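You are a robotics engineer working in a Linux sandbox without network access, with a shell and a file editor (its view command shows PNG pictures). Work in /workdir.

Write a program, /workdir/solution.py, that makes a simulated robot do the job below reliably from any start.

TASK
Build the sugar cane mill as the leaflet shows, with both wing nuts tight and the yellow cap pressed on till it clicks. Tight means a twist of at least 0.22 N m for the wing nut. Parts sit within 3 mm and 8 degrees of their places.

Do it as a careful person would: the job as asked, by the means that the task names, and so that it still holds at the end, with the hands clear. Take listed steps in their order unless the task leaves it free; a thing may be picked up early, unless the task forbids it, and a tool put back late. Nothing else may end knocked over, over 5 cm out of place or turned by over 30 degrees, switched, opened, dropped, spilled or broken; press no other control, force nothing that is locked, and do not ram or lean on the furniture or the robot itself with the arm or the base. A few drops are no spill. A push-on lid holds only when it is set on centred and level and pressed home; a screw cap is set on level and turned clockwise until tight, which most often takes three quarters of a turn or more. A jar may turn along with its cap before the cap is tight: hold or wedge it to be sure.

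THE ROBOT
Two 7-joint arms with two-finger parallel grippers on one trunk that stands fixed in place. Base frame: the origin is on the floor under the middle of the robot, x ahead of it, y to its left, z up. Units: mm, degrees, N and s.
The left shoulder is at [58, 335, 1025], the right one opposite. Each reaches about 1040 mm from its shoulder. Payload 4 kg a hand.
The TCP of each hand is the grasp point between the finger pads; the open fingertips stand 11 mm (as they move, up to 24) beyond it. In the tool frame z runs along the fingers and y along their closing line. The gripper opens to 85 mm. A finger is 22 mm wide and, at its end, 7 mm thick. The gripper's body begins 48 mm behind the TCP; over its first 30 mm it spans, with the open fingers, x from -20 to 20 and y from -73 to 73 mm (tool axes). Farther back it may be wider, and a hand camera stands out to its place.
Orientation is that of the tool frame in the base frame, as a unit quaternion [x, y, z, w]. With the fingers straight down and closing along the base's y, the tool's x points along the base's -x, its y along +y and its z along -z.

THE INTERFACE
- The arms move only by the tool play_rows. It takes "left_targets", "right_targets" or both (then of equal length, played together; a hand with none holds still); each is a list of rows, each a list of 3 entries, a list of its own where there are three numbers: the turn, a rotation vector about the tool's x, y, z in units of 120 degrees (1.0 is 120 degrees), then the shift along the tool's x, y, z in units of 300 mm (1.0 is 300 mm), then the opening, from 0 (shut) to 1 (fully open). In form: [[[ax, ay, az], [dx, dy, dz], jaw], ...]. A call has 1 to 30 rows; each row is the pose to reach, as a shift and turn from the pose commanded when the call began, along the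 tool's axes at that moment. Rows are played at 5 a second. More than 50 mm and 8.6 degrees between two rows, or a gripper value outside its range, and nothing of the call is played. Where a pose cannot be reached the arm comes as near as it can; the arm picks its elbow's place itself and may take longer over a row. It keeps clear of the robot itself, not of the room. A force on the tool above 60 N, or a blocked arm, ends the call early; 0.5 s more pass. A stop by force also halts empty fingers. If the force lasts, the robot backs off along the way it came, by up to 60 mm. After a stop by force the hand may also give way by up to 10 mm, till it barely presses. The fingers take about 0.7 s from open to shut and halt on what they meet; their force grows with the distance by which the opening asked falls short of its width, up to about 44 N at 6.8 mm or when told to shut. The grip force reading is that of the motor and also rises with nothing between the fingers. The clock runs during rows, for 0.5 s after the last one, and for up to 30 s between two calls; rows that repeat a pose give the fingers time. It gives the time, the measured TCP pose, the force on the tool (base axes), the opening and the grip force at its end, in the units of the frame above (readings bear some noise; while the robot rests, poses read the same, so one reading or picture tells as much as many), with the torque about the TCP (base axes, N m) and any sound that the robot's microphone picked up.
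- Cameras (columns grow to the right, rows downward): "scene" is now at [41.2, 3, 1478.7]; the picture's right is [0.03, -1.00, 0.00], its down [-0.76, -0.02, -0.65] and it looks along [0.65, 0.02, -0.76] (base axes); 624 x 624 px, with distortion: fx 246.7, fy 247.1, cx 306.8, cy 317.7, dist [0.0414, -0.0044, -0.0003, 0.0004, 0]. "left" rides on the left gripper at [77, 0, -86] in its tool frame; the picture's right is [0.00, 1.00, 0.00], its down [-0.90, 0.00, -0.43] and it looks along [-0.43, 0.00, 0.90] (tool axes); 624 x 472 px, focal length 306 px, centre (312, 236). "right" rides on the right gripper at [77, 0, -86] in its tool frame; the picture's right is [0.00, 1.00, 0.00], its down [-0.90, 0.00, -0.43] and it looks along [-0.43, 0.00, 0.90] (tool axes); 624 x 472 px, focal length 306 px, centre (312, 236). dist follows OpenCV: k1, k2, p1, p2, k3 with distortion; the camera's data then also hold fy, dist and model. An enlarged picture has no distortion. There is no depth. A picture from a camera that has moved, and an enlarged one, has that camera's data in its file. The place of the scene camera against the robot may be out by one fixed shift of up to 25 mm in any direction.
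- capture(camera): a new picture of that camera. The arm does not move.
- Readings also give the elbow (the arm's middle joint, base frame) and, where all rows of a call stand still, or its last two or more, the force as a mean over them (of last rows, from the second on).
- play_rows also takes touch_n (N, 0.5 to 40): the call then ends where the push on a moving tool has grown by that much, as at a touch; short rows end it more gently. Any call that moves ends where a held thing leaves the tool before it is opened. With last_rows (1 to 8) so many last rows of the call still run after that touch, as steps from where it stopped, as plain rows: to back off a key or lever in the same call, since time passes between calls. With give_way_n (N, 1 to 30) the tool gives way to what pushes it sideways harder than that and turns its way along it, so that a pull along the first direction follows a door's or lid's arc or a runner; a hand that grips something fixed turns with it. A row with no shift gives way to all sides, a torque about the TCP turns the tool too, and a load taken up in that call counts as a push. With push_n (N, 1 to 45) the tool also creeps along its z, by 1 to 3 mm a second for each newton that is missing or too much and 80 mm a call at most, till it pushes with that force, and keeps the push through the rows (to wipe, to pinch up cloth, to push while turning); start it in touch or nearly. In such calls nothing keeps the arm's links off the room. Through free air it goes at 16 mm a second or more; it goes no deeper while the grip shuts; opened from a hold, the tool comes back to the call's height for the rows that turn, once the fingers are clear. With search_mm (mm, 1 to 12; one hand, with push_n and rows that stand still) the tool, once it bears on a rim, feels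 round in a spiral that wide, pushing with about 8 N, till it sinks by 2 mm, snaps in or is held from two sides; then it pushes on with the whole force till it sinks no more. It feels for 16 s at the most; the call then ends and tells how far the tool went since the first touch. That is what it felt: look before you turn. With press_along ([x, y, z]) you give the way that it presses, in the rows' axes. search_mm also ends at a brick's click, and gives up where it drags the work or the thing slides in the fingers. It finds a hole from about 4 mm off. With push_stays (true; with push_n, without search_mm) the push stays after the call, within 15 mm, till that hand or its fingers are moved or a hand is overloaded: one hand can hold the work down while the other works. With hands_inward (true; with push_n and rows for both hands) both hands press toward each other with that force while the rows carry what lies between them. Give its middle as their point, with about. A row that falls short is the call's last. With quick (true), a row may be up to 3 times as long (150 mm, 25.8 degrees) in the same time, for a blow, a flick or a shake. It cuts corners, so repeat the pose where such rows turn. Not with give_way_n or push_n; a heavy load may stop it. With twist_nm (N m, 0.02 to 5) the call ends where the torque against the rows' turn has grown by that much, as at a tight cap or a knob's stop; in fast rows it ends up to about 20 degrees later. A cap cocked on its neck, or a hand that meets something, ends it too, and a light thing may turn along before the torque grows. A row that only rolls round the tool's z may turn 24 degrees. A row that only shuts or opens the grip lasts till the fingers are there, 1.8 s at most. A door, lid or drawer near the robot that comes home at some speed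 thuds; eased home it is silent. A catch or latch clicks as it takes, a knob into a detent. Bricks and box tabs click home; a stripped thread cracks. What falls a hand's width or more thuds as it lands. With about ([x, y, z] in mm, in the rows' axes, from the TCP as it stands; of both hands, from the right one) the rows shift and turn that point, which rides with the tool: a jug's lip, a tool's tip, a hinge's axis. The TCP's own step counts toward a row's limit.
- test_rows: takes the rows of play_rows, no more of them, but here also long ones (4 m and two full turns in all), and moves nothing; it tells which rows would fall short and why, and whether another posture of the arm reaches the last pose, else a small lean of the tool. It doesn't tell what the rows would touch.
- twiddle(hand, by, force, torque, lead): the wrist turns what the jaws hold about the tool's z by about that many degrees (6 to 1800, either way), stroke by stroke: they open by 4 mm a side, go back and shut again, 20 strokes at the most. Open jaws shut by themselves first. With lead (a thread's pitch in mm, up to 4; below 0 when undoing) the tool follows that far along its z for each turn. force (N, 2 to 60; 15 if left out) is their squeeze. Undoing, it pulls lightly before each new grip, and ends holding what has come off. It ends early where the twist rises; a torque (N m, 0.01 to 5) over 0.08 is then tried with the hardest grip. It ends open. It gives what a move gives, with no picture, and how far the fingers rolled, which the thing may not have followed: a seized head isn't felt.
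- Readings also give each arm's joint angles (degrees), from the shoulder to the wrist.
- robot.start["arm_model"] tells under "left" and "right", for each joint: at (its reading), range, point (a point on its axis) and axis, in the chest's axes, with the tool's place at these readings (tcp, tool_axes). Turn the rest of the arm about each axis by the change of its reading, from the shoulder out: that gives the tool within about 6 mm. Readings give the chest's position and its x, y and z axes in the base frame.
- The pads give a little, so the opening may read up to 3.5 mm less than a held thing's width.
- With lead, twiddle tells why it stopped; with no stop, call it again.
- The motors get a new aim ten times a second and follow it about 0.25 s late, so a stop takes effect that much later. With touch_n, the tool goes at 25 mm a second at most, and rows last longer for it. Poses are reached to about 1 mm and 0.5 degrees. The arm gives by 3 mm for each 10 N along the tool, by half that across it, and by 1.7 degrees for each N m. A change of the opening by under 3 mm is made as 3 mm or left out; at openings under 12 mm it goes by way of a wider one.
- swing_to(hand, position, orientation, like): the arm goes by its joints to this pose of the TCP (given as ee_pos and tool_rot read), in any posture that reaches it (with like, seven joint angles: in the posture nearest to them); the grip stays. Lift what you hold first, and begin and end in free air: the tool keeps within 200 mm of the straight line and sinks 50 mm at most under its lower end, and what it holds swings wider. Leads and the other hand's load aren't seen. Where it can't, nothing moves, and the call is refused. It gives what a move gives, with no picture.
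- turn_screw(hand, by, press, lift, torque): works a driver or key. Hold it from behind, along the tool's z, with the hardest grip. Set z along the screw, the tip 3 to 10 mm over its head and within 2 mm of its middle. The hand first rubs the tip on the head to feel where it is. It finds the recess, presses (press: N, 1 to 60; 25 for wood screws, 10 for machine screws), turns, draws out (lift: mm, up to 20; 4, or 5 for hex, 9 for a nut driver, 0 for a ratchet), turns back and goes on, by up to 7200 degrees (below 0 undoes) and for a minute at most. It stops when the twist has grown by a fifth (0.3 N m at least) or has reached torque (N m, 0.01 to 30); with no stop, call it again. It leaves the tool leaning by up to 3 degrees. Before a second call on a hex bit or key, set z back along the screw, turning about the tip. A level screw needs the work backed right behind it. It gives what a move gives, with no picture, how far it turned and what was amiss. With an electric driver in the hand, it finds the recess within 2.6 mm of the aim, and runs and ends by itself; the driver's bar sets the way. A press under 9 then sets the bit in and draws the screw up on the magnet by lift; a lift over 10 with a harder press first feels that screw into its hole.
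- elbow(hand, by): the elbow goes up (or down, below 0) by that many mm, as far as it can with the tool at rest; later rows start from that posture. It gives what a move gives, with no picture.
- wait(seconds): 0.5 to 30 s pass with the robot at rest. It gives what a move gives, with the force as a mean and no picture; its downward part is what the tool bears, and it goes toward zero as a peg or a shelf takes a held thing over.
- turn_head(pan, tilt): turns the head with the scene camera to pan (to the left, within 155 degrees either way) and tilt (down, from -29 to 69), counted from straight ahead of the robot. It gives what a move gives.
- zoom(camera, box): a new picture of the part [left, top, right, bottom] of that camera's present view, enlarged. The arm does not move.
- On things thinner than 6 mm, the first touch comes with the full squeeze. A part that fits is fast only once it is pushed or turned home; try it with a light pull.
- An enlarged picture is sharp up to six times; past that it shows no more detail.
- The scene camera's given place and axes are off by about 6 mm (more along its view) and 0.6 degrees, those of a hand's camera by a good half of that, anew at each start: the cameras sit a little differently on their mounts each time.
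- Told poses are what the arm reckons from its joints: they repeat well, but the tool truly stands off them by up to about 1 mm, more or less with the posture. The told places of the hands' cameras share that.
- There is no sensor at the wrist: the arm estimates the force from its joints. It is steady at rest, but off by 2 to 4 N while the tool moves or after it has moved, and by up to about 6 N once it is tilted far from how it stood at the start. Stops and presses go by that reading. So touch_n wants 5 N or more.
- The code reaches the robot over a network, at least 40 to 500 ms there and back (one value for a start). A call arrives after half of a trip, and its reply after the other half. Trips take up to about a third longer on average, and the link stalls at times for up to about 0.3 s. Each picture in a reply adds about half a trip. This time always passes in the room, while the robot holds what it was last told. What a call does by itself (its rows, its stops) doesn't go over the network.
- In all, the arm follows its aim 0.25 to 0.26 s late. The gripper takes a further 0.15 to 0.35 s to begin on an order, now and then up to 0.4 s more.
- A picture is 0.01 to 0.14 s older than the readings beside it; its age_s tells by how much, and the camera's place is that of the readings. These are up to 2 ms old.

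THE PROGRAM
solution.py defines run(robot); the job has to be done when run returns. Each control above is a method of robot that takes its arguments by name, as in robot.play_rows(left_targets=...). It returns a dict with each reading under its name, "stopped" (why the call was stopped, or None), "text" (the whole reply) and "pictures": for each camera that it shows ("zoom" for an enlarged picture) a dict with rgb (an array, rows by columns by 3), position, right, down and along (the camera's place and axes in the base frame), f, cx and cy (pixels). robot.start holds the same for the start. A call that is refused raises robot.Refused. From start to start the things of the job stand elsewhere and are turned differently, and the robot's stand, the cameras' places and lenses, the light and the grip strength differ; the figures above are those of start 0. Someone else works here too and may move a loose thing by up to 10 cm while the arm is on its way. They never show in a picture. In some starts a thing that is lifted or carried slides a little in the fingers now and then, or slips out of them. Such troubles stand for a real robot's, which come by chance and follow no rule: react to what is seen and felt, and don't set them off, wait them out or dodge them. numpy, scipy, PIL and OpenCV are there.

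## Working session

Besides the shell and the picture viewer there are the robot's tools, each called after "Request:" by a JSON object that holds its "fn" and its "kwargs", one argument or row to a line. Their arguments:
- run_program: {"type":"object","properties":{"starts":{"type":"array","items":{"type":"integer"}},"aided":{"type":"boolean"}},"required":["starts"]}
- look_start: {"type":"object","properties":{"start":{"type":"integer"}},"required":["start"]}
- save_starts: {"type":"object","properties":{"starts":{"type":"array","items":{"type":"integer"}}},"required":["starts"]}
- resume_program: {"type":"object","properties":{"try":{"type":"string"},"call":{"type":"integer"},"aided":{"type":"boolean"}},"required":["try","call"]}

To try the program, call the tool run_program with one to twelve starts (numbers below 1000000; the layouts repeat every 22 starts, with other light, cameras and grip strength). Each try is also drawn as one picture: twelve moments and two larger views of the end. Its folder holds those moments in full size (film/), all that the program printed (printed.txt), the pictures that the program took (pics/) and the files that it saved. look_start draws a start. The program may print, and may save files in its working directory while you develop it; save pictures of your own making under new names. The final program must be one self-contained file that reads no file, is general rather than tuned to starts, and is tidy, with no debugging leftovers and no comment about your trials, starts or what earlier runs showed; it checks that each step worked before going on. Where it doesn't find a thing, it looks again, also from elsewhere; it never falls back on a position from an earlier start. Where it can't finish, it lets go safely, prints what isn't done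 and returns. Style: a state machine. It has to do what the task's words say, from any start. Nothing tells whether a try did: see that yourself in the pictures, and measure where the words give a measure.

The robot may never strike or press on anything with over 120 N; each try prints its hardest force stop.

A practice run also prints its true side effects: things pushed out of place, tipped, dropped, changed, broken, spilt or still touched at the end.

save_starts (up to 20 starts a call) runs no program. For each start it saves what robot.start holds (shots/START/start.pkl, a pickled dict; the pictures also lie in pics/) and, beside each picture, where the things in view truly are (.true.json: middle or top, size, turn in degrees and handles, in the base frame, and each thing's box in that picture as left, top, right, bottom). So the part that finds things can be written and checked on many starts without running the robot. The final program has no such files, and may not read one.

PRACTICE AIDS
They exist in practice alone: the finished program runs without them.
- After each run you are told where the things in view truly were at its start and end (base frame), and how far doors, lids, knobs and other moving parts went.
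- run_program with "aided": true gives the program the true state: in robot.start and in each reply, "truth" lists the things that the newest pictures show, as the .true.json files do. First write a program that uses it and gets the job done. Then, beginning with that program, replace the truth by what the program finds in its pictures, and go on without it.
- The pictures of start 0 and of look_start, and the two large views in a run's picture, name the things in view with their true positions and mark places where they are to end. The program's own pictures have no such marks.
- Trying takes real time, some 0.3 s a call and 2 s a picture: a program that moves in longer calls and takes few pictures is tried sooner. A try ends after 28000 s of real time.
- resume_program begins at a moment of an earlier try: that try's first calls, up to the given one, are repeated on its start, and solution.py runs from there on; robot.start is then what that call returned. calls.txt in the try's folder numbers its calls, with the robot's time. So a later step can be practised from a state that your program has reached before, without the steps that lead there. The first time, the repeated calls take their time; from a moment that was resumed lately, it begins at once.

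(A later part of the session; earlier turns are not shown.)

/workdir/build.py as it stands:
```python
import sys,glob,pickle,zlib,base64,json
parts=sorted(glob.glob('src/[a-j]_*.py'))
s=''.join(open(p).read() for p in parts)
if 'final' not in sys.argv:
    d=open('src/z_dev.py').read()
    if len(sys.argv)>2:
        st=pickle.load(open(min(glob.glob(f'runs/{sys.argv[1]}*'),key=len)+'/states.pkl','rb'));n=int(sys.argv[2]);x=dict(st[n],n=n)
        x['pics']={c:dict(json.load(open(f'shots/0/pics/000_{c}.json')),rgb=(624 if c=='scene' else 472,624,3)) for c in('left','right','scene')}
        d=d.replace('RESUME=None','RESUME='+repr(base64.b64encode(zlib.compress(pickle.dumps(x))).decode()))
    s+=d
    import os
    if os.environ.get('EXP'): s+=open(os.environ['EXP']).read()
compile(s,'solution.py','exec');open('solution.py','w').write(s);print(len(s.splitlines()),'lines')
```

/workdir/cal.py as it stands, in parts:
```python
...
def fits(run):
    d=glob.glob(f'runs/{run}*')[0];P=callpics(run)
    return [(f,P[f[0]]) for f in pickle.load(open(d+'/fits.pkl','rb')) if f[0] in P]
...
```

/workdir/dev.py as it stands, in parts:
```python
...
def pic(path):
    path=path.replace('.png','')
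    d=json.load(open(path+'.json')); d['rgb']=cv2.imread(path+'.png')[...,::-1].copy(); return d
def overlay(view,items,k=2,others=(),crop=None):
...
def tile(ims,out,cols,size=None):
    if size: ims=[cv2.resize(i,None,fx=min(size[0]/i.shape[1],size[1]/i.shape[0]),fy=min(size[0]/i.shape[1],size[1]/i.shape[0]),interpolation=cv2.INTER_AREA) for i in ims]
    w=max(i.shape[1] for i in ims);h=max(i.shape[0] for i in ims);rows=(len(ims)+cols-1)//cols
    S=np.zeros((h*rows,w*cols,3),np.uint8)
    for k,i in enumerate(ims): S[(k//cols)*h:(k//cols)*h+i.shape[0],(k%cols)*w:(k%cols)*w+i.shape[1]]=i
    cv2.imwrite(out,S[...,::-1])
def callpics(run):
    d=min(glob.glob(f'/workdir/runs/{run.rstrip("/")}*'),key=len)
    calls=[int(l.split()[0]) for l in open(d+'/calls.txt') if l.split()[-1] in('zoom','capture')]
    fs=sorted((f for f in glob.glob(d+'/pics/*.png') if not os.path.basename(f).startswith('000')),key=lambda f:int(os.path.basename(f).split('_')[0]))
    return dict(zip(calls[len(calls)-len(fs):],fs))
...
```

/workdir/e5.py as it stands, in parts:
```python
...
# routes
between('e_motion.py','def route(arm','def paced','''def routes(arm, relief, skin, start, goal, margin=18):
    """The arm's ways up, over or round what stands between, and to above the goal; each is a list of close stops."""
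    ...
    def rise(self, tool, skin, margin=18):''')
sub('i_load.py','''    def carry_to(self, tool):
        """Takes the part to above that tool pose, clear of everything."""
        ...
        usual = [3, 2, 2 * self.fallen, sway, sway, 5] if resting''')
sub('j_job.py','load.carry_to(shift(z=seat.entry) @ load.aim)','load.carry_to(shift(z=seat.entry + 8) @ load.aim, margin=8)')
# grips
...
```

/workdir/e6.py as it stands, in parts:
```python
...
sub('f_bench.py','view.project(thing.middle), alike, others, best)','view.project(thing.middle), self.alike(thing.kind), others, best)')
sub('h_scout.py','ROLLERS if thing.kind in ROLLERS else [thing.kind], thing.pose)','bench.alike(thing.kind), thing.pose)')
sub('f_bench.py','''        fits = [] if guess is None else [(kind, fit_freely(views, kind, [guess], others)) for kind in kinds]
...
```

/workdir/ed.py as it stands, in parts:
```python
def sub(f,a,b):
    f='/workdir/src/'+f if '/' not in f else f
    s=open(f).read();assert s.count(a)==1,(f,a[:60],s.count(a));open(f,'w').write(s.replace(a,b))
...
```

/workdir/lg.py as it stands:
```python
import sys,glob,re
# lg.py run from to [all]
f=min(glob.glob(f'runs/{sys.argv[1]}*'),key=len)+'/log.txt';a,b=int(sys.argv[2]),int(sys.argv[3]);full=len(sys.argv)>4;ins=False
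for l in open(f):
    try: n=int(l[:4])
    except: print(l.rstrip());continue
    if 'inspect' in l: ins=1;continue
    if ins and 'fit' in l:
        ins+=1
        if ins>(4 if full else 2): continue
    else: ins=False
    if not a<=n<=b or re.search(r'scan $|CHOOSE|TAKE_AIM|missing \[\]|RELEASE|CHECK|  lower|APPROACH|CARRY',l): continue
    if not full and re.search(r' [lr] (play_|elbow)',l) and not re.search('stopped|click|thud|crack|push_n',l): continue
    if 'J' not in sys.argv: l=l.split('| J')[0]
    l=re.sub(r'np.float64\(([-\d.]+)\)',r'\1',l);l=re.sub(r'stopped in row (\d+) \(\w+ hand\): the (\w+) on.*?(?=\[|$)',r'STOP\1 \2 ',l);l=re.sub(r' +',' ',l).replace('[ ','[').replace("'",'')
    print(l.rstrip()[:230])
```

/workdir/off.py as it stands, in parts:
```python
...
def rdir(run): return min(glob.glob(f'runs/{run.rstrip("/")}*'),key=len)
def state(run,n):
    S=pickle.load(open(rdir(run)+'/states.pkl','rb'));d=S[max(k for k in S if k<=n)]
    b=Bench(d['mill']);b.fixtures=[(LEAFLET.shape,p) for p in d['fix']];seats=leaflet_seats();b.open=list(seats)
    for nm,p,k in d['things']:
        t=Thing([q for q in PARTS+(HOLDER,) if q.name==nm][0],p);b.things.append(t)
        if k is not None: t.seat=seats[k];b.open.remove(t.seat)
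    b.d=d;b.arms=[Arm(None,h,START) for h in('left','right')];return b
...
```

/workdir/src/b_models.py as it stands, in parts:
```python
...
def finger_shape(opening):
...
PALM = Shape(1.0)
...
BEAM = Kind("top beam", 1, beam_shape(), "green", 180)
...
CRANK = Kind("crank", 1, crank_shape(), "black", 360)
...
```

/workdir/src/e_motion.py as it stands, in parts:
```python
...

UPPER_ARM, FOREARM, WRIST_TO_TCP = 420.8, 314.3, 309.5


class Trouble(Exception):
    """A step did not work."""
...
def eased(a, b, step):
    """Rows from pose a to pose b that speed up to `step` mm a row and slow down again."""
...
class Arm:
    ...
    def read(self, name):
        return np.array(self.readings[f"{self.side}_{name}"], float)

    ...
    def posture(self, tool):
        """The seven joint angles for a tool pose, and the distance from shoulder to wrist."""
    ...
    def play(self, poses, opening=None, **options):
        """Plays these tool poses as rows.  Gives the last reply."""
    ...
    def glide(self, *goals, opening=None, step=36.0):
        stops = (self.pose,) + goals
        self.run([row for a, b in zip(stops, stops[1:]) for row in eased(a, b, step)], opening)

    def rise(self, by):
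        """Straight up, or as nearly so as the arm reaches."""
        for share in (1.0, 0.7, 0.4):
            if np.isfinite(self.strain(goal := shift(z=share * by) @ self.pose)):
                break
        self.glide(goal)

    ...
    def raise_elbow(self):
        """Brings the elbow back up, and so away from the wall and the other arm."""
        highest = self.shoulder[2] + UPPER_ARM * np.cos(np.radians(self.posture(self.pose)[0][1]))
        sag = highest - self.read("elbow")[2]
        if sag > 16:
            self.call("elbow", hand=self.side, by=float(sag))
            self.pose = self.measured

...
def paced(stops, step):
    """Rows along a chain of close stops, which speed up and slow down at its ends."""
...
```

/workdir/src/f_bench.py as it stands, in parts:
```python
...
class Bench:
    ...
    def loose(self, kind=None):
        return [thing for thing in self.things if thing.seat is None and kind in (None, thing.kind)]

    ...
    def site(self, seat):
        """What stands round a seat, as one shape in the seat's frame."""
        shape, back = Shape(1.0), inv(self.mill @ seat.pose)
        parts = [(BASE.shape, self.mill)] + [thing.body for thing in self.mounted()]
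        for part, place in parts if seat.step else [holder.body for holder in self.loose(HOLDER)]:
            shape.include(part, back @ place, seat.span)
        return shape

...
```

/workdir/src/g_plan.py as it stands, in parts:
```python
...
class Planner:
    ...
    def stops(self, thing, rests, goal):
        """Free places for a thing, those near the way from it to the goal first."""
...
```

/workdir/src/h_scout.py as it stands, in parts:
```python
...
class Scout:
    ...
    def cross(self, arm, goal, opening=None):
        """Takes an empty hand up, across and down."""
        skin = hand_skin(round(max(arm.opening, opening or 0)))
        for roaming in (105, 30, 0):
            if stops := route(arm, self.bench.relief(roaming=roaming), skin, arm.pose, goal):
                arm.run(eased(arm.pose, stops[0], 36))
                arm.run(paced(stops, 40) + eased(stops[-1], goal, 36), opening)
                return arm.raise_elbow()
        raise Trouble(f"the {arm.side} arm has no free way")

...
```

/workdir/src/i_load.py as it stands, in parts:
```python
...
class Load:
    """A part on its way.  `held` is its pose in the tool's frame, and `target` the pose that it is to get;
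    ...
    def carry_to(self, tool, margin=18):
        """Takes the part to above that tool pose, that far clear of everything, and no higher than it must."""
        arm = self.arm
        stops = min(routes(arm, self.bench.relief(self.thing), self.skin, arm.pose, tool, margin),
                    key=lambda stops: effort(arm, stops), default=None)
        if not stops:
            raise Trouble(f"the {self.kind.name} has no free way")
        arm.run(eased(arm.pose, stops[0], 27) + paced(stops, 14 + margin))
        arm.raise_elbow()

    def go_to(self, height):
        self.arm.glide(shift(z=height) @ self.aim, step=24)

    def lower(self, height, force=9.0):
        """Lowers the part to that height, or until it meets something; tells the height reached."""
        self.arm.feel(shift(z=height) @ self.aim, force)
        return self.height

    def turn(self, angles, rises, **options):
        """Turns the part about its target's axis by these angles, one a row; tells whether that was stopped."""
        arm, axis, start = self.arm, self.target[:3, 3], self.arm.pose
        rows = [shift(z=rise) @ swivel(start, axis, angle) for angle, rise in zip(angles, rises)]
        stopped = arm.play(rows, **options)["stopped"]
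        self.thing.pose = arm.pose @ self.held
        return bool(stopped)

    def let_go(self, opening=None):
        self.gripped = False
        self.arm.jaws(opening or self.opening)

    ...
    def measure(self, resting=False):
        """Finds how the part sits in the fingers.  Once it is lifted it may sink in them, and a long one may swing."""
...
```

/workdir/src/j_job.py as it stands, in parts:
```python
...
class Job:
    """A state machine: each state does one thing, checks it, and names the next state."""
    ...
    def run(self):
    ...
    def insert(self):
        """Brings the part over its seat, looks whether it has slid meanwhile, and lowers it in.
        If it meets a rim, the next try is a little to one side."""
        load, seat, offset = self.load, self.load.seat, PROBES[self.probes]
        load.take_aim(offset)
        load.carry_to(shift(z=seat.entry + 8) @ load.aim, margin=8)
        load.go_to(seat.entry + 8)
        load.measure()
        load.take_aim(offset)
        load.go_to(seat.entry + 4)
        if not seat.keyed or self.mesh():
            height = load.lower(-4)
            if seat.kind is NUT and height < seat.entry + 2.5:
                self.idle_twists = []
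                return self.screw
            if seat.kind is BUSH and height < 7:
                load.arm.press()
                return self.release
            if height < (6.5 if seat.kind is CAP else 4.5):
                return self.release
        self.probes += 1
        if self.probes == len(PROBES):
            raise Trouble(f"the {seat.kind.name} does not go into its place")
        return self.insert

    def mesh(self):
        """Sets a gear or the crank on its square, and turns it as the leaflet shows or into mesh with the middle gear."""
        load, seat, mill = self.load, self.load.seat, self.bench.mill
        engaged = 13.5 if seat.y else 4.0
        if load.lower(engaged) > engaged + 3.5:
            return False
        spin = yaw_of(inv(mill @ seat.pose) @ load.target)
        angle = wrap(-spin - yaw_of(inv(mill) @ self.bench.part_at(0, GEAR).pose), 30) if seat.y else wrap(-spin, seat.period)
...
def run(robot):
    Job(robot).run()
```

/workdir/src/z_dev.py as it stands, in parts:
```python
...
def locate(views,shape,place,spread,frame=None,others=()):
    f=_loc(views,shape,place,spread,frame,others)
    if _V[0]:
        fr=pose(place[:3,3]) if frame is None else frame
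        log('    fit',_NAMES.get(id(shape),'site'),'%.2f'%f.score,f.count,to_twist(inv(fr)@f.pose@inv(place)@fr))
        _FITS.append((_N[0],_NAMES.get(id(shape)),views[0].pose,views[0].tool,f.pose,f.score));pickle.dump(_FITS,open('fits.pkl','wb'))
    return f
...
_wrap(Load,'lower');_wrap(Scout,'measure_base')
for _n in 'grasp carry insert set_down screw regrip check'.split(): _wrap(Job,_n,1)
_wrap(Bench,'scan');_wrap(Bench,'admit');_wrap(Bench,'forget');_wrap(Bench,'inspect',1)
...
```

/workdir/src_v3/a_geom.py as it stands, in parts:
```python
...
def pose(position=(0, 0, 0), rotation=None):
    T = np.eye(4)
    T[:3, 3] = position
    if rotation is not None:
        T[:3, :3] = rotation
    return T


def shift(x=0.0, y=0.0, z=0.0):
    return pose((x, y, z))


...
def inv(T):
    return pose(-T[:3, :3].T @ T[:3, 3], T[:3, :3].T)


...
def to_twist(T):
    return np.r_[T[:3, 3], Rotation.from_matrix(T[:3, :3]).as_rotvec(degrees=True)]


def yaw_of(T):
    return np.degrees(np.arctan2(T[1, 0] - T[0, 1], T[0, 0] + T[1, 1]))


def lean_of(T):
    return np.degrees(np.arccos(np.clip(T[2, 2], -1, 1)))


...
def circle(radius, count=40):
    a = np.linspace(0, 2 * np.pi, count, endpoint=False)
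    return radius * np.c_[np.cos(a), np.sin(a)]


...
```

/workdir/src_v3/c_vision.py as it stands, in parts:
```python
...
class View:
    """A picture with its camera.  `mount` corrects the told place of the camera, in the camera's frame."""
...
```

```bash
cd /workdir && cat > /tmp/e.py <<'E'
from ed import *
sub('e_motion.py','''UPPER_ARM, FOREARM, WRIST_TO_TCP = 420.8, 314.3, 309.5
''','''UPPER_ARM, FOREARM, WRIST_TO_TCP = 420.8, 314.3, 309.5
ELBOW_DRIFT = np.array([-0.27, -0.12, 0, -0.07, 0.32, 0, -0.22])  # how the arm swings its elbow as each joint turns
''')
sub('e_motion.py','''    def rise(self, by):''','''    def follow(self, stops, step, opening=None, before=(), after=()):
        """Goes along a chain of close stops, with these rows before and after; it pauses where the elbow has swung far out."""
        swing = np.ptp([self.posture(stop)[0] @ ELBOW_DRIFT for stop in stops])
        marks = np.unique(np.linspace(0, len(stops) - 1, int(swing / 44) + 2).astype(int))
        for first, last in zip(marks, marks[1:]):
            self.run([*before] * int(first == 0) + paced(stops[first:last + 1], step) + [*after] * int(last == marks[-1]), opening)
            self.raise_elbow()

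    def rise(self, by):''')
sub('h_scout.py','''                arm.run(paced(stops, 40) + eased(stops[-1], goal, 36), opening)
                return arm.raise_elbow()
''','''                return arm.follow(stops, 40, opening, after=eased(stops[-1], goal, 36))
''')
sub('i_load.py','''        arm.run(eased(arm.pose, stops[0], 27) + paced(stops, 14 + margin))
        arm.raise_elbow()
''','''        arm.follow(stops, 14 + margin, before=eased(arm.pose, stops[0], 27))
''')
sub('i_load.py','''    def turn(self, angles, rises, **options):''','''    def stir(self, top, bottom):
        """Lowers the part between these heights in small circles, so that holes that are a little off find their studs."""
        if self.lower(top) > top + 3:
            return False
        ways = np.tile(circle(1.4, 8), (3, 1))
        self.arm.play([pose([*way, height]) @ self.aim for way, height in zip(ways, np.linspace(top, bottom, len(ways)))])
        self.go_to(bottom)
        return True

    def turn(self, angles, rises, **options):''')
sub('j_job.py','''        if not seat.keyed or self.mesh():
            height = load.lower(-4)
''','''        if self.mesh() if seat.keyed else seat.kind is not BEAM or load.stir(27.5, 19):
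            height = load.lower(-7, 18.0) if seat.kind is CRANK else load.lower(-4)
''')
sub('j_job.py','''            raise Trouble(f"the {seat.kind.name} does not go into its place")
        return self.insert
''','''            raise Trouble(f"the {seat.kind.name} does not go into its place")
        return self.level_out if seat.kind is BEAM else self.insert

    def level_out(self):
        """A beam that has met a stud has tipped in the fingers; it is turned level again, or it would jam on the shafts."""
        load = self.load
        load.measure()
        load.arm.glide(shift(z=max(load.height, 27)) @ load.aim, step=4)
        return self.insert
''')
sub('z_dev.py',"'grasp carry insert set_down","'grasp carry insert level_out set_down")
E
python /tmp/e.py; cat > /tmp/exp.py <<'E'

_ERR=[(0,0,0),(0,0,0.7),(1.0,1.0,-0.5),(0,-1.0,-0.6),(-1.2,0.5,0.5),(0,0,2.0),(0,0,0)]
_ta=Load.take_aim
def _ta2(s,offset=(0,0)):
    _ta(s,(0,0));e=_ERR[_K[0]];s.target=s.target@shift(e[0],e[1])@turn('z',e[2])
Load.take_aim=_ta2
_K=[0]
def _rel(j):
    print('in',_ERR[_K[0]],round(j.load.height,1),j.load.arm.read('wrist_force'));_K[0]+=1
    if _K[0]==len(_ERR): j.load.arm.rise(1);j.load.let_go();return None
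    j.load.go_to(27);return j.insert
_lo=Job.level_out
def _lo2(j):
    print('MISS',_ERR[_K[0]],round(j.load.height,1));_K[0]+=1;j.probes=0;return _lo(j)
Job.release=_rel;Job.level_out=_lo2
E
EXP=/tmp/exp.py python build.py 029_start24 207
```

```text
2637 lines
```

Request:
{"fn": "resume_program", "kwargs": {
  "try": "029_start24",
  "call": 207
}}

```text
start 24: the program ran to its end; ended at 601 s after 47 calls; force stops 0; side effects: none; picture: runs/030_start24/film.png
truly, at the start (base frame, mm): brass bush middle [767.0, 142.0, 729.0], turned -108.0 degrees; short roller middle [808.0, 470.0, 782.0], turned 122.0 degrees; red gear wheel middle [642.0, -229.0, 731.0], turned -31.0 degrees; brass bush middle [794.0, -325.0, 729.0], turned 52.0 degrees; long drive roller middle [462.0, 440.0, 745.0], turned 89.0 degrees; red gear wheel middle [784.0, -188.0, 731.0], turned -139.0 degrees; brass bush middle [468.0, -50.0, 729.0], turned -21.0 degrees; short roller middle [735.0, 41.0, 782.0], turned -112.0 degrees; red gear wheel middle [513.0, -418.0, 731.0], turned 64.0 degrees; cane guide middle [589.0, 302.0, 759.0], turned 0.0 degrees; top beam middle [534.0, 57.0, 728.0], turned 89.0 degrees; mill crank middle [635.0, -411.0, 755.0], turned 147.0 degrees; wing nut middle [764.0, 268.0, 730.0], turned -102.0 degrees; wing nut middle [471.0, 220.0, 730.0], turned 111.0 degrees; yellow shaft cap middle [596.0, -307.0, 728.0], turned 11.0 degrees
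truly, at the end (base frame, mm): brass bush middle [619.0, 102.0, 771.0], turned -46.0 degrees; short roller middle [775.0, -44.0, 745.0], turned 82.0 degrees; red gear wheel middle [642.0, -229.0, 731.0], turned -31.0 degrees; brass bush middle [640.0, 40.0, 761.0], turned 125.0 degrees; long drive roller middle [788.0, 7.0, 745.0], turned -96.0 degrees; red gear wheel middle [784.0, -188.0, 731.0], turned -139.0 degrees; brass bush middle [649.0, -12.0, 770.0], turned -152.0 degrees; short roller middle [772.0, 73.0, 745.0], turned -105.0 degrees; red gear wheel middle [513.0, -418.0, 731.0], turned 64.0 degrees; cane guide middle [599.0, 68.0, 795.0], turned 90.0 degrees; top beam middle [828.0, 3.0, 744.0], turned 82.0 degrees; mill crank middle [635.0, -411.0, 755.0], turned 147.0 degrees; wing nut middle [764.0, 268.0, 730.0], turned -102.0 degrees; wing nut middle [471.0, 220.0, 730.0], turned 111.0 degrees; yellow shaft cap middle [596.0, -307.0, 728.0], turned 11.0 degrees; wooden roller holder middle [590.0, 413.0, 731.0], turned -90.0 degrees
MISS (0, 0, 0) 14.6
MISS (0, 0, 0.7) 15.0
in (1.0, 1.0, -0.5) 0.2 [-1.4 -2.2  1.9]
setback 249 insert the right arm did not get there: stopped in row 5 (right hand): the arm was blocked; the commanded pose is now the measured one 
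setback 250 put_aside the right arm did not get there: None 
Not done: step 5, the top beam is not mounted.
Not done: step 6, the wing nut is not mounted.
Not done: step 6, the wing nut is not mounted.
Not done: step 7, the gear is not mounted.
Not done: step 7, the gear is not mounted.
Not done: step 7, the gear is not mounted.
Not done: step 8, the crank is not mounted.
Not done: step 9, the cap is not mounted.
Not done: the right arm did not get there: None.
end: calls 254 time 600.9 real 159 cpu 12
```

```bash
cd /workdir; python lg.py 030_start24 211 254 all | cut -c1-150 | sed 's/stopped in row/row/; s/(right hand)//'; python -c "
from dev import *
P=callpics('030_start24');print(list(P))"
```

```text
 211 512.9 r play_ 1 [533.6 25.1 804.2] w58.3 F [2.2 0.3 0.8] Tz-0.15
 212 516.1 r play_ 12 {touch_n: 8.0} [533.6 25.1 748.9] w58.3 F [0.2 1.3 1.1] Tz-0.16
 213 517.9 r play_ 1 [533.5 24.9 749.5] w42.4 F [1.2 0.4 0.5] Tz-0.05
 214 517.9 fit top beam 0.71 336 [0.4 0.8 0. -0.9 -3.2 1.1]
 214 517.9 fit top beam 0.85 348 [0.4 0.2 -4.1 -5.3 -0.2 1. ]
 215 520.2 r play_ 1 [527.3 24.8 749.4] w42.4 F [2.2 1.4 -1. ] Tz-0.28
 216 524.4 r play_ 16 [689.9 9.4 952.1] w42.4 F [0.3 -0.2 -4.6] Tz-0.21
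 217 524.4 fit top beam 0.84 348 [0. 0.1 -0.4 1.1 0.1 -0.1]
 218 524.4 fit site 0.76 900 [0.7 0.4 -0. 0. 0. 0.4]
 218 524.4 INSERT top beam
 219 528.5 r play_ 5 [640.4 9.3 944.9] w42.4 F [1.2 -0.8 -2.9] Tz-0.06
 220 529.5 r play_ 1 [640.6 9.7 944.5] w42.4 F [1.3 -0.9 -2.7] Tz-0.07
 221 529.5 fit top beam 0.85 348 [0. 0. 0.1 -1.3 0. -0. ]
 222 531.4 r play_ 1 [640.5 9. 939.5] w42.4 F [0.5 0.9 -4.5] Tz-0.12
 223 534.3 r play_ 11 {touch_n: 9.0} [640.2 9.4 897.7] w42.4 F [1.4 0.8 -3.6] Tz-0.11
 223 534.3 -> 27.14
 224 539.9 r play_ 24 [639.8 9.2 890. ] w42.4 F [-1.3 0.3 -1.8] Tz0.05
 225 540.8 r play_ 1 [639.9 9.7 889.6] w42.4 F [-0.9 0.5 -2.1] Tz0.07
 226 542.5 r play_ 6 {touch_n: 9.0} [639.5 9.9 885. ] w42.4 F [-2.1 1. -0.4] Tz0.00 row 4 : TOUCH
 226 542.5 -> 14.57
 226 542.5 LEVEL_OUT
 227 542.5 fit top beam 0.78 315 [0. -0.1 0. 1. -5.4 -0.4]
 227 542.5 fit top beam 0.78 316 [0. -0.1 0. 1.1 -5.4 -0.4]
 227 542.5 fit top beam 0.78 315 [-0. -0.1 0.1 0.8 -5.4 -0.4]
 228 546.7 r play_ 9 [640.6 7.5 895.8] w42.4 F [-0.5 1.6 -3.7] Tz0.14
 228 546.7 INSERT top beam
 229 548.6 r play_ 5 [641.7 7.5 943.9] w42.1 F [0.7 1.1 -3.9] Tz-0.14
 230 549.5 r play_ 1 [641.5 7.4 943.8] w42.1 F [0.9 1.3 -4.1] Tz-0.14
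 231 549.5 fit top beam 0.79 361 [0. 0.1 -1.9 2.4 -11.1 -0.8]
 232 552.3 r play_ 5 [642.1 3.8 940.8] w42.1 F [2.4 0.3 -3.9] Tz-0.11
 233 556.0 r play_ 11 {touch_n: 9.0} [641.8 4.4 898.1] w42.1 F [0.7 -1.6 -3.4] Tz-0.07
 233 556.0 -> 27.19
 234 561.5 r play_ 24 [642.2 4.3 890.8] w42.1 F [-1.6 1.3 -1.1] Tz-0.11
 235 562.4 r play_ 1 [641.6 4.4 890.2] w42.1 F [-0.4 0.9 -2.1] Tz-0.12
 236 564.0 r play_ 6 {touch_n: 9.0} [641.4 5. 885.7] w42.1 F [-0.5 0.5 -1.5] Tz-0.10 row 4 : TOUCH
 236 564.0 -> 15.0
 236 564.0 LEVEL_OUT
 237 564.0 fit top beam 0.76 339 [0. 0. -0.1 0.1 -5.4 -0.7]
 238 568.1 r play_ 9 [642.3 3.2 897.1] w42.1 F [0.2 -0.5 -3.5] Tz-0.17
 238 568.1 INSERT top beam
 239 569.9 r play_ 5 [640.3 3.9 943. ] w42.1 F [1.2 0.3 -3.9] Tz-0.08
 240 571.9 r elbow 0 {by: 31.62} [640.6 4. 942.9] w42.1 F [2.4 0.8 -3.7] Tz-0.04
 241 572.8 r play_ 1 [639.6 4.1 943.8] w42.1 F [1.9 0.4 -3.3] Tz-0.01
 242 572.8 fit top beam 0.77 381 [0. -0. 0.8 0.2 -0.8 0. ]
 243 574.8 r play_ 1 [640.7 3. 939. ] w42.1 F [2.8 0.8 -3.3] Tz-0.01
 244 577.7 r play_ 11 {touch_n: 9.0} [640.4 3.4 896.7] w42.1 F [0.7 0.4 -4.7] Tz-0.12
 244 577.7 -> 27.28
 245 583.3 r play_ 24 [640.1 2.4 888.8] w42.1 F [-0.9 -1.6 -1.6] Tz0.14
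 246 584.2 r play_ 1 [640.1 2.8 888.3] w42.1 F [0.4 -2.1 -2.6] Tz0.17
 247 586.2 r play_ 6 {touch_n: 9.0} [639.8 2.9 869.4] w42.1 F [-1.4 -2.2 1.9] Tz0.08
 247 586.2 -> 0.21
 248 587.5 r play_ 3 [639.4 4.3 896.4] w42.1 F [0.7 0.4 -4.5] Tz0.06
 248 587.5 INSERT top beam
 249 589.8 r play_ 5 [636.9 4.3 898.8] w42.1 F [0.3 -0.2 -3.1] Tz-0.03 row 5 : the arm was blocked
 249 589.8 setback the right arm did not get there: row 5 : the arm was blocked; the commanded pose is now the measured one
 249 589.8 PUT_ASIDE
 250 591.1 r play_ 3 [634. 4.5 900. ] w42.4 F [7. 3.8 -19.3] Tz-0.52
 250 591.1 setback the right arm did not get there: None
 250 591.1 FINISH
 251 593.2 r play_ 30 {touch_n: 7.0} [635.4 4.5 900.3] w42.1 F [-0.3 -2.5 -6.4] Tz0.05 row 7 : TOUCH
 252 594.4 r play_ 1 [636.3 4.6 900.8] w52.1 F [0.8 0.3 1.1] Tz0.09
 253 596.2 r play_ 5 [635. 4.2 972.4] w52.1 F [1.2 0.9 1.9] Tz-0.02
 254 600.9 r play_ 20 [464.1 -365.9 1003.2] w52.1 F [2.3 0.6 -0.6] Tz-0.28
[207, 210, 214, 217, 218, 221, 227, 231, 237, 242]
```

```bash
cd /workdir && cat > v3.py <<'E'
from off import *
run='030_start24';b=state('029_start24',207);print('mill',b.mill[:3,3],yaw_of(b.mill),[to_twist(m) for m in b.d['mounts']],b.d['sag'])
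F=pickle.load(open(rdir(run)+'/fits.pkl','rb'));seat=[s for s in b.open if s.kind is BEAM][0];site=b.site(seat);ims=[]
P=callpics(run)
for n,name,cam,tool,place,score in F:
    if n in (218,221,242):
        v=View(pic(P[n]));v.pose=cam;v.tool=tool
        print(n,name,place[:3,3],'yaw %.2f'%yaw_of(place),'lean %.1f'%lean_of(place),'tool',tool[:3,3])
        if name is None:
            beam=b.loose(BEAM)[0];prev=[f for f in F if f[0]==217][0];oth=[(BEAM.shape,prev[4])]
            v.blockers=[(finger_shape(42),tool),(PALM,tool)]
            for sp in ([4.5,4.5,0,0,0,3],[4.5,4.5,4,0,0,3],[4.5,4.5,4,2,2,3]):
                f=locate([v],site,b.mill@seat.pose,sp,None,oth);print('  ',round(f.score,3),f.pose[:3,3],'%.2f'%yaw_of(f.pose),to_twist(inv(place)@f.pose))
            ims.append(overlay(v,[(site,place)],2,oth))
        else: ims.append(overlay(v,[(BEAM.shape,place)],2))
tile([ims[0][:,200:900],ims[1][:,300:900]],'/tmp/a.png',2)
E
python v3.py
```

```text
mill [641.2   40.01 759.98] 0.11463173306324458 [array([-2.92,  3.07,  5.96,  0.01,  0.38, -0.14]), array([ 0.46, -1.11, -8.12,  0.17,  0.06,  0.11])] [0.0, np.float64(1.453362204308064)]
218 None [641.93  40.38 839.98] yaw 90.49 lean 0.0 tool [690.98   8.98 951.33]
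   0.752 [641.92  40.4  839.98] 90.50 [ 0.02  0.02 -0.   -0.   -0.    0.01]
   0.756 [641.9   40.39 839.86] 90.48 [ 0.    0.03 -0.12 -0.   -0.   -0.01]
   0.763 [641.79  40.39 839.53] 90.38 [ 0.01  0.15 -0.45  0.29 -0.1  -0.11]
221 top beam [642.84  40.51 914.29] yaw 90.55 lean 1.2 tool [641.92   9.22 943.4 ]
242 top beam [641.38  41.3  914.61] yaw 90.14 lean 0.0 tool [640.69   3.94 943.04]
```

View /tmp/a.png

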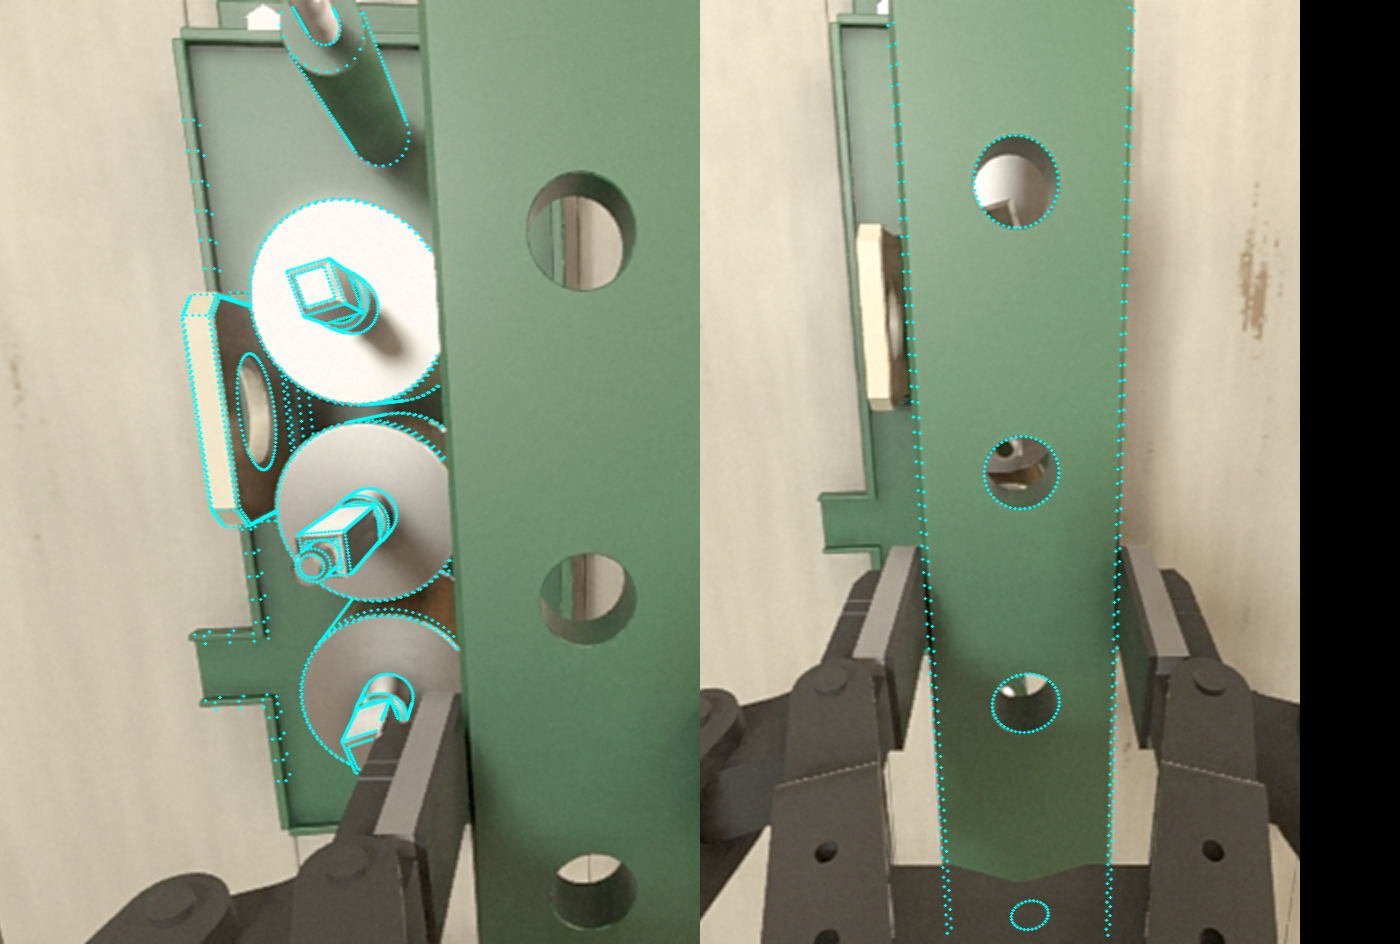

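```bash
cd /workdir && ls && wc -l src/*.py && ls runs | tail -20
```

```text
bs.py
build.py
c1.py
c2.py
cal.pkl
cal.py
dev.py
drop.py
e1.py
e2.py
e3.py
e4.py
e5.py
e6.py
ed.py
el.py
g1.py
g2.py
g3.py
g4.py
ins.py
leaf.pkl
lg.py
m1.py
m2.py
m3.py
m4.py
m5.py
m6.py
m7.py
m8.py
mk.sh
o1.py
o1.txt
o2.txt
off.py
ortho.py
p1.py
p2.py
p5.py
p6.py
p7.py
pfit.py
pics
pmodels.py
q1.py
q2.py
r5.py
runs
s1.py
s2.py
s3.py
s4.py
s5.py
s6.py
s7.py
sheet.py
shots
sl.py
solution.py
src
src_v1
src_v2
src_v3
start0
sv.py
t1.py
t2.py
v
v1.py
v2.py
v3.py
x.py
y.py
   264 src/a_geom.py
   263 src/b_models.py
   222 src/c_vision.py
   163 src/d_colour.py
   346 src/e_motion.py
   248 src/f_bench.py
   276 src/g_plan.py
   238 src/h_scout.py
   163 src/i_load.py
   360 src/j_job.py
    50 src/lib0.py
    77 src/lib1.py
    51 src/x_collect.py
    79 src/z_dev.py
  2800 total
025_start6
026_start1
026_start12
026_start13
026_start15
026_start17
026_start18
026_start19
026_start2
026_start25
026_start9
027_start15
028_start15
029_start24
029_start28
029_start33
029_start36
029_start37
029_start40
030_start24
```

```bash
cd /workdir && cat src/i_load.py
```

```text
# ------------------------------------------------------------------ a part in a hand

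class Misheld(Trouble):
    """The part cannot be mounted as it sits in the fingers."""


class Load:
    """A part on its way.  `held` is its pose in the tool's frame, and `target` the pose that it is to get;
    `berth` is the tool's planned pose for that, and `socket` the seat's pose as the hand's camera sees it."""

    def __init__(self, bench, plan):
        self.bench, self.arm, self.thing, self.kind = bench, plan.arm, plan.thing, plan.thing.kind
        self.grip, self.origin, self.gripped, self.clarity = plan.pick.grip, plan.thing.pose, True, 0.72
        self.fallen = bench.astray(self.thing)
        self.held = plan.held if plan.pick.roll else inv(self.arm.measured) @ self.origin
        self.seat = self.socket = self.berth = self.target = self.opening = None

    def bind(self, target, berth, seat, opening):
        """Sets where the part is to go, and how far the fingers open there."""
        self.target, self.berth, self.seat, self.opening = target, berth, seat, opening

    @property
    def aim(self):
        """The tool's pose that puts the part on its target."""
        return self.target @ inv(self.held)

    @property
    def height(self):
        """How far the part is above its target."""
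        return (self.arm.measured @ self.held)[2, 3] - self.target[2, 3]

    @property
    def skin(self):
        return np.r_[hand_skin(round(self.grip.width)), apply(self.held, self.kind.skin)]

    def between_pads(self, tool):
        """A level frame at the middle of the grip, with y across the pads."""
        return pose(apply(tool, (fingertip(self.grip.width) - self.grip.depth) * UP)) @ turn("z", bearing(tool[:3, 1]) - 90)

    # Moves.

    def carry_to(self, tool, margin=18):
        """Takes the part to above that tool pose, that far clear of everything, and no higher than it must."""
        arm = self.arm
        stops = min(routes(arm, self.bench.relief(self.thing), self.skin, arm.pose, tool, margin),
                    key=lambda stops: effort(arm, stops), default=None)
        if not stops:
            raise Trouble(f"the {self.kind.name} has no free way")
        arm.follow(stops, 14 + margin, before=eased(arm.pose, stops[0], 27))

    def go_to(self, height):
        self.arm.glide(shift(z=height) @ self.aim, step=24)

    def lower(self, height, force=9.0):
        """Lowers the part to that height, or until it meets something; tells the height reached."""
        self.arm.feel(shift(z=height) @ self.aim, force)
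        return self.height

    def stir(self, top, bottom):
        """Lowers the part between these heights in small circles, so that holes that are a little off find their studs."""
        if self.lower(top) > top + 3:
            return False
        ways = np.tile(circle(1.4, 8), (3, 1))
        self.arm.play([pose([*way, height]) @ self.aim for way, height in zip(ways, np.linspace(top, bottom, len(ways)))])
        self.go_to(bottom)
        return True

    def turn(self, angles, rises, **options):
        """Turns the part about its target's axis by these angles, one a row; tells whether that was stopped."""
        arm, axis, start = self.arm, self.target[:3, 3], self.arm.pose
        rows = [shift(z=rise) @ swivel(start, axis, angle) for angle, rise in zip(angles, rises)]
        stopped = arm.play(rows, **options)["stopped"]
        self.thing.pose = arm.pose @ self.held
        return bool(stopped)

    def let_go(self, opening=None):
        self.gripped = False
        self.arm.jaws(opening or self.opening)

    # Measuring.  A picture tells depth badly, so heights that are known are not left to the fit.

    def measure(self, resting=False):
        """Finds how the part sits in the fingers.  Once it is lifted it may sink in them, and a long one may swing."""
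        arm, kind, others = self.arm, self.kind, self.bench.bodies(self.thing)
        points = apply(arm.pose @ self.held, kind.hull.points)
        view, best = arm.look(np.r_[points + 8, points - 8]), Fit(None, 0.0, 0)
        sway = 4.0 * (kind.radius > 45 or self.fallen)
        usual = [3, 2, 2 * self.fallen, sway, sway, 5] if resting else [0, 0.5, 9, sway, 2 * sway, 3]
        for spread in (usual, [5, 1, 5, 3, 4, 6], [14, 2, 14, 9, 35, 15]):
            fit = locate([view], kind.shape, view.tool @ self.held, spread, self.between_pads(view.tool), others)
            best = fit if fit.score > best.score + (0.08 if best.score > 0.55 else 0.03) else best
            if best.score > self.clarity:
                break
        if best.score < 0.55:
            raise Misheld(f"the {kind.name} is not clearly seen in the fingers")
        spin = 0
        if kind is GEAR:
            spin = max((0, 30, -30), key=lambda spin: refine([view], kind.shape, best.pose @ turn("z", spin),
                                                             np.full(6, 0.5), None, others).score)
        self.held = inv(view.tool) @ best.pose @ turn("z", spin)
        self.clarity = np.clip(best.score - 0.06, 0.66, 0.8)
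        self.thing.pose = arm.pose @ self.held

    def stand_off(self):
        """A tool pose beside the seat from which the camera looks past the part at the seat."""
        arm, seat, skin = self.arm, self.seat, self.skin
        site, relief = self.bench.site(seat), self.bench.relief(self.thing)
        above = shift(z=seat.entry + 16) @ self.aim
        local = site.edges_from(apply(inv(self.bench.mill @ seat.pose) @ above, CAMERA_MOUNT[:3, 3]))[0]
        points = apply(self.bench.mill @ seat.pose, local)
        weights = 1 / (1 + (np.hypot(local[:, 0], local[:, 1]) / (0.5 * seat.span)) ** 2)

        def worth(tool):
            arm.frame.pose = tool @ CAMERA_MOUNT
            hand = [(finger_shape(round(arm.opening)), tool), (PALM, tool), (self.kind.shape, tool @ self.held)]
            seen = arm.frame.shows(arm.frame.project(points)) & arm.frame.unhidden(points, hand)
            return (np.average(seen, weights=weights) - 0.02 * arm.strain(tool) - 0.002 * apart(tool, above)[0]
                    - 0.004 * max(relief.rise(tool, skin) + 16, 0))

        return max([above] + [shift(*xy) @ above for radius in (30, 50, 80) for xy in circle(radius, 8)], key=worth)

    def measure_seat(self):
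        """Finds the seat as this hand's camera sees it; on a shaft, it is turned as the shaft's square is."""
        bench, seat = self.bench, self.seat
        site, place = bench.site(seat), bench.mill @ seat.pose
        view = self.arm.look(apply(place, np.r_[site.points, corners(-25, 25, -25, 25, -10, seat.entry + 5)]))
        square = yaw_of(inv(place) @ bench.part_at(seat.y, *ROLLERS).pose) if seat.keyed else 0
        swing = 45 if seat.keyed else 10 if seat.kind is CAP else 0.6 if seat.kind is BEAM else 0 if seat.step else 3
        reach = 4.5 if seat.step else 9
        others = [thing.body for thing in bench.loose() if seat.step or thing.kind is not HOLDER]
        fit = locate([view], site, place, [reach, reach, 0, 0, 0, swing], None, others)
        self.socket = (fit.pose if fit.score > 0.48 and fit.count > 40 else place) @ turn("z", square)

    def measure_middle_gear(self):
        middle = self.bench.part_at(0, GEAR)
        view = self.arm.look(apply(middle.pose, 1.3 * GEAR.hull.points))
        fit = locate([view], GEAR.shape, middle.pose, [4, 4, 0, 0, 0, 15], None, self.bench.bodies(middle))
        if fit.score > 0.55:
            middle.pose = middle.pose @ turn("z", yaw_of(inv(middle.pose) @ fit.pose))

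    def take_aim(self, offset=(0, 0)):
        """Sets the target in the socket, or that far off along and across the pads, turned so that the hand can follow."""
        arm, seat, relief = self.arm, self.seat, self.bench.relief(self.thing)
        period = 90 if seat.keyed else seat.period
        as_held = yaw_of(inv(self.socket) @ self.berth @ self.held)
        aside = pose(self.between_pads(self.berth)[:3, :2] @ offset)
        for spin in [round(as_held / period) * period] * (period >= 90) + [as_held] * (period < 90 or seat.kind in ROLLERS):
            self.target = aside @ self.socket @ turn("z", spin)
            if (np.isfinite(arm.strain(self.aim) + arm.strain(shift(z=seat.entry + 8) @ self.aim))
                    and relief.rise(self.aim, hand_skin(self.opening), 1) < 2.0):
                return
        raise Misheld(f"the {seat.kind.name} has shifted too far in the fingers")

    def observe(self, place, spin):
        """Fits the released part near that place, whose turn is known within `spin` degrees."""
        points, others = apply(place, self.kind.hull.points), self.bench.bodies(self.thing)
        view, best = self.arm.look(np.r_[points + 12, points - 12]), Fit(place, 0.0, 0)
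        for spread in ([3, 3, 0, 0, 0, spin], [3, 3, 9, 4, 4, spin]):
            fit = locate([view], self.kind.shape, place, spread, None, others)
            best = fit if fit.score > best.score + 0.07 else best
        return best
```

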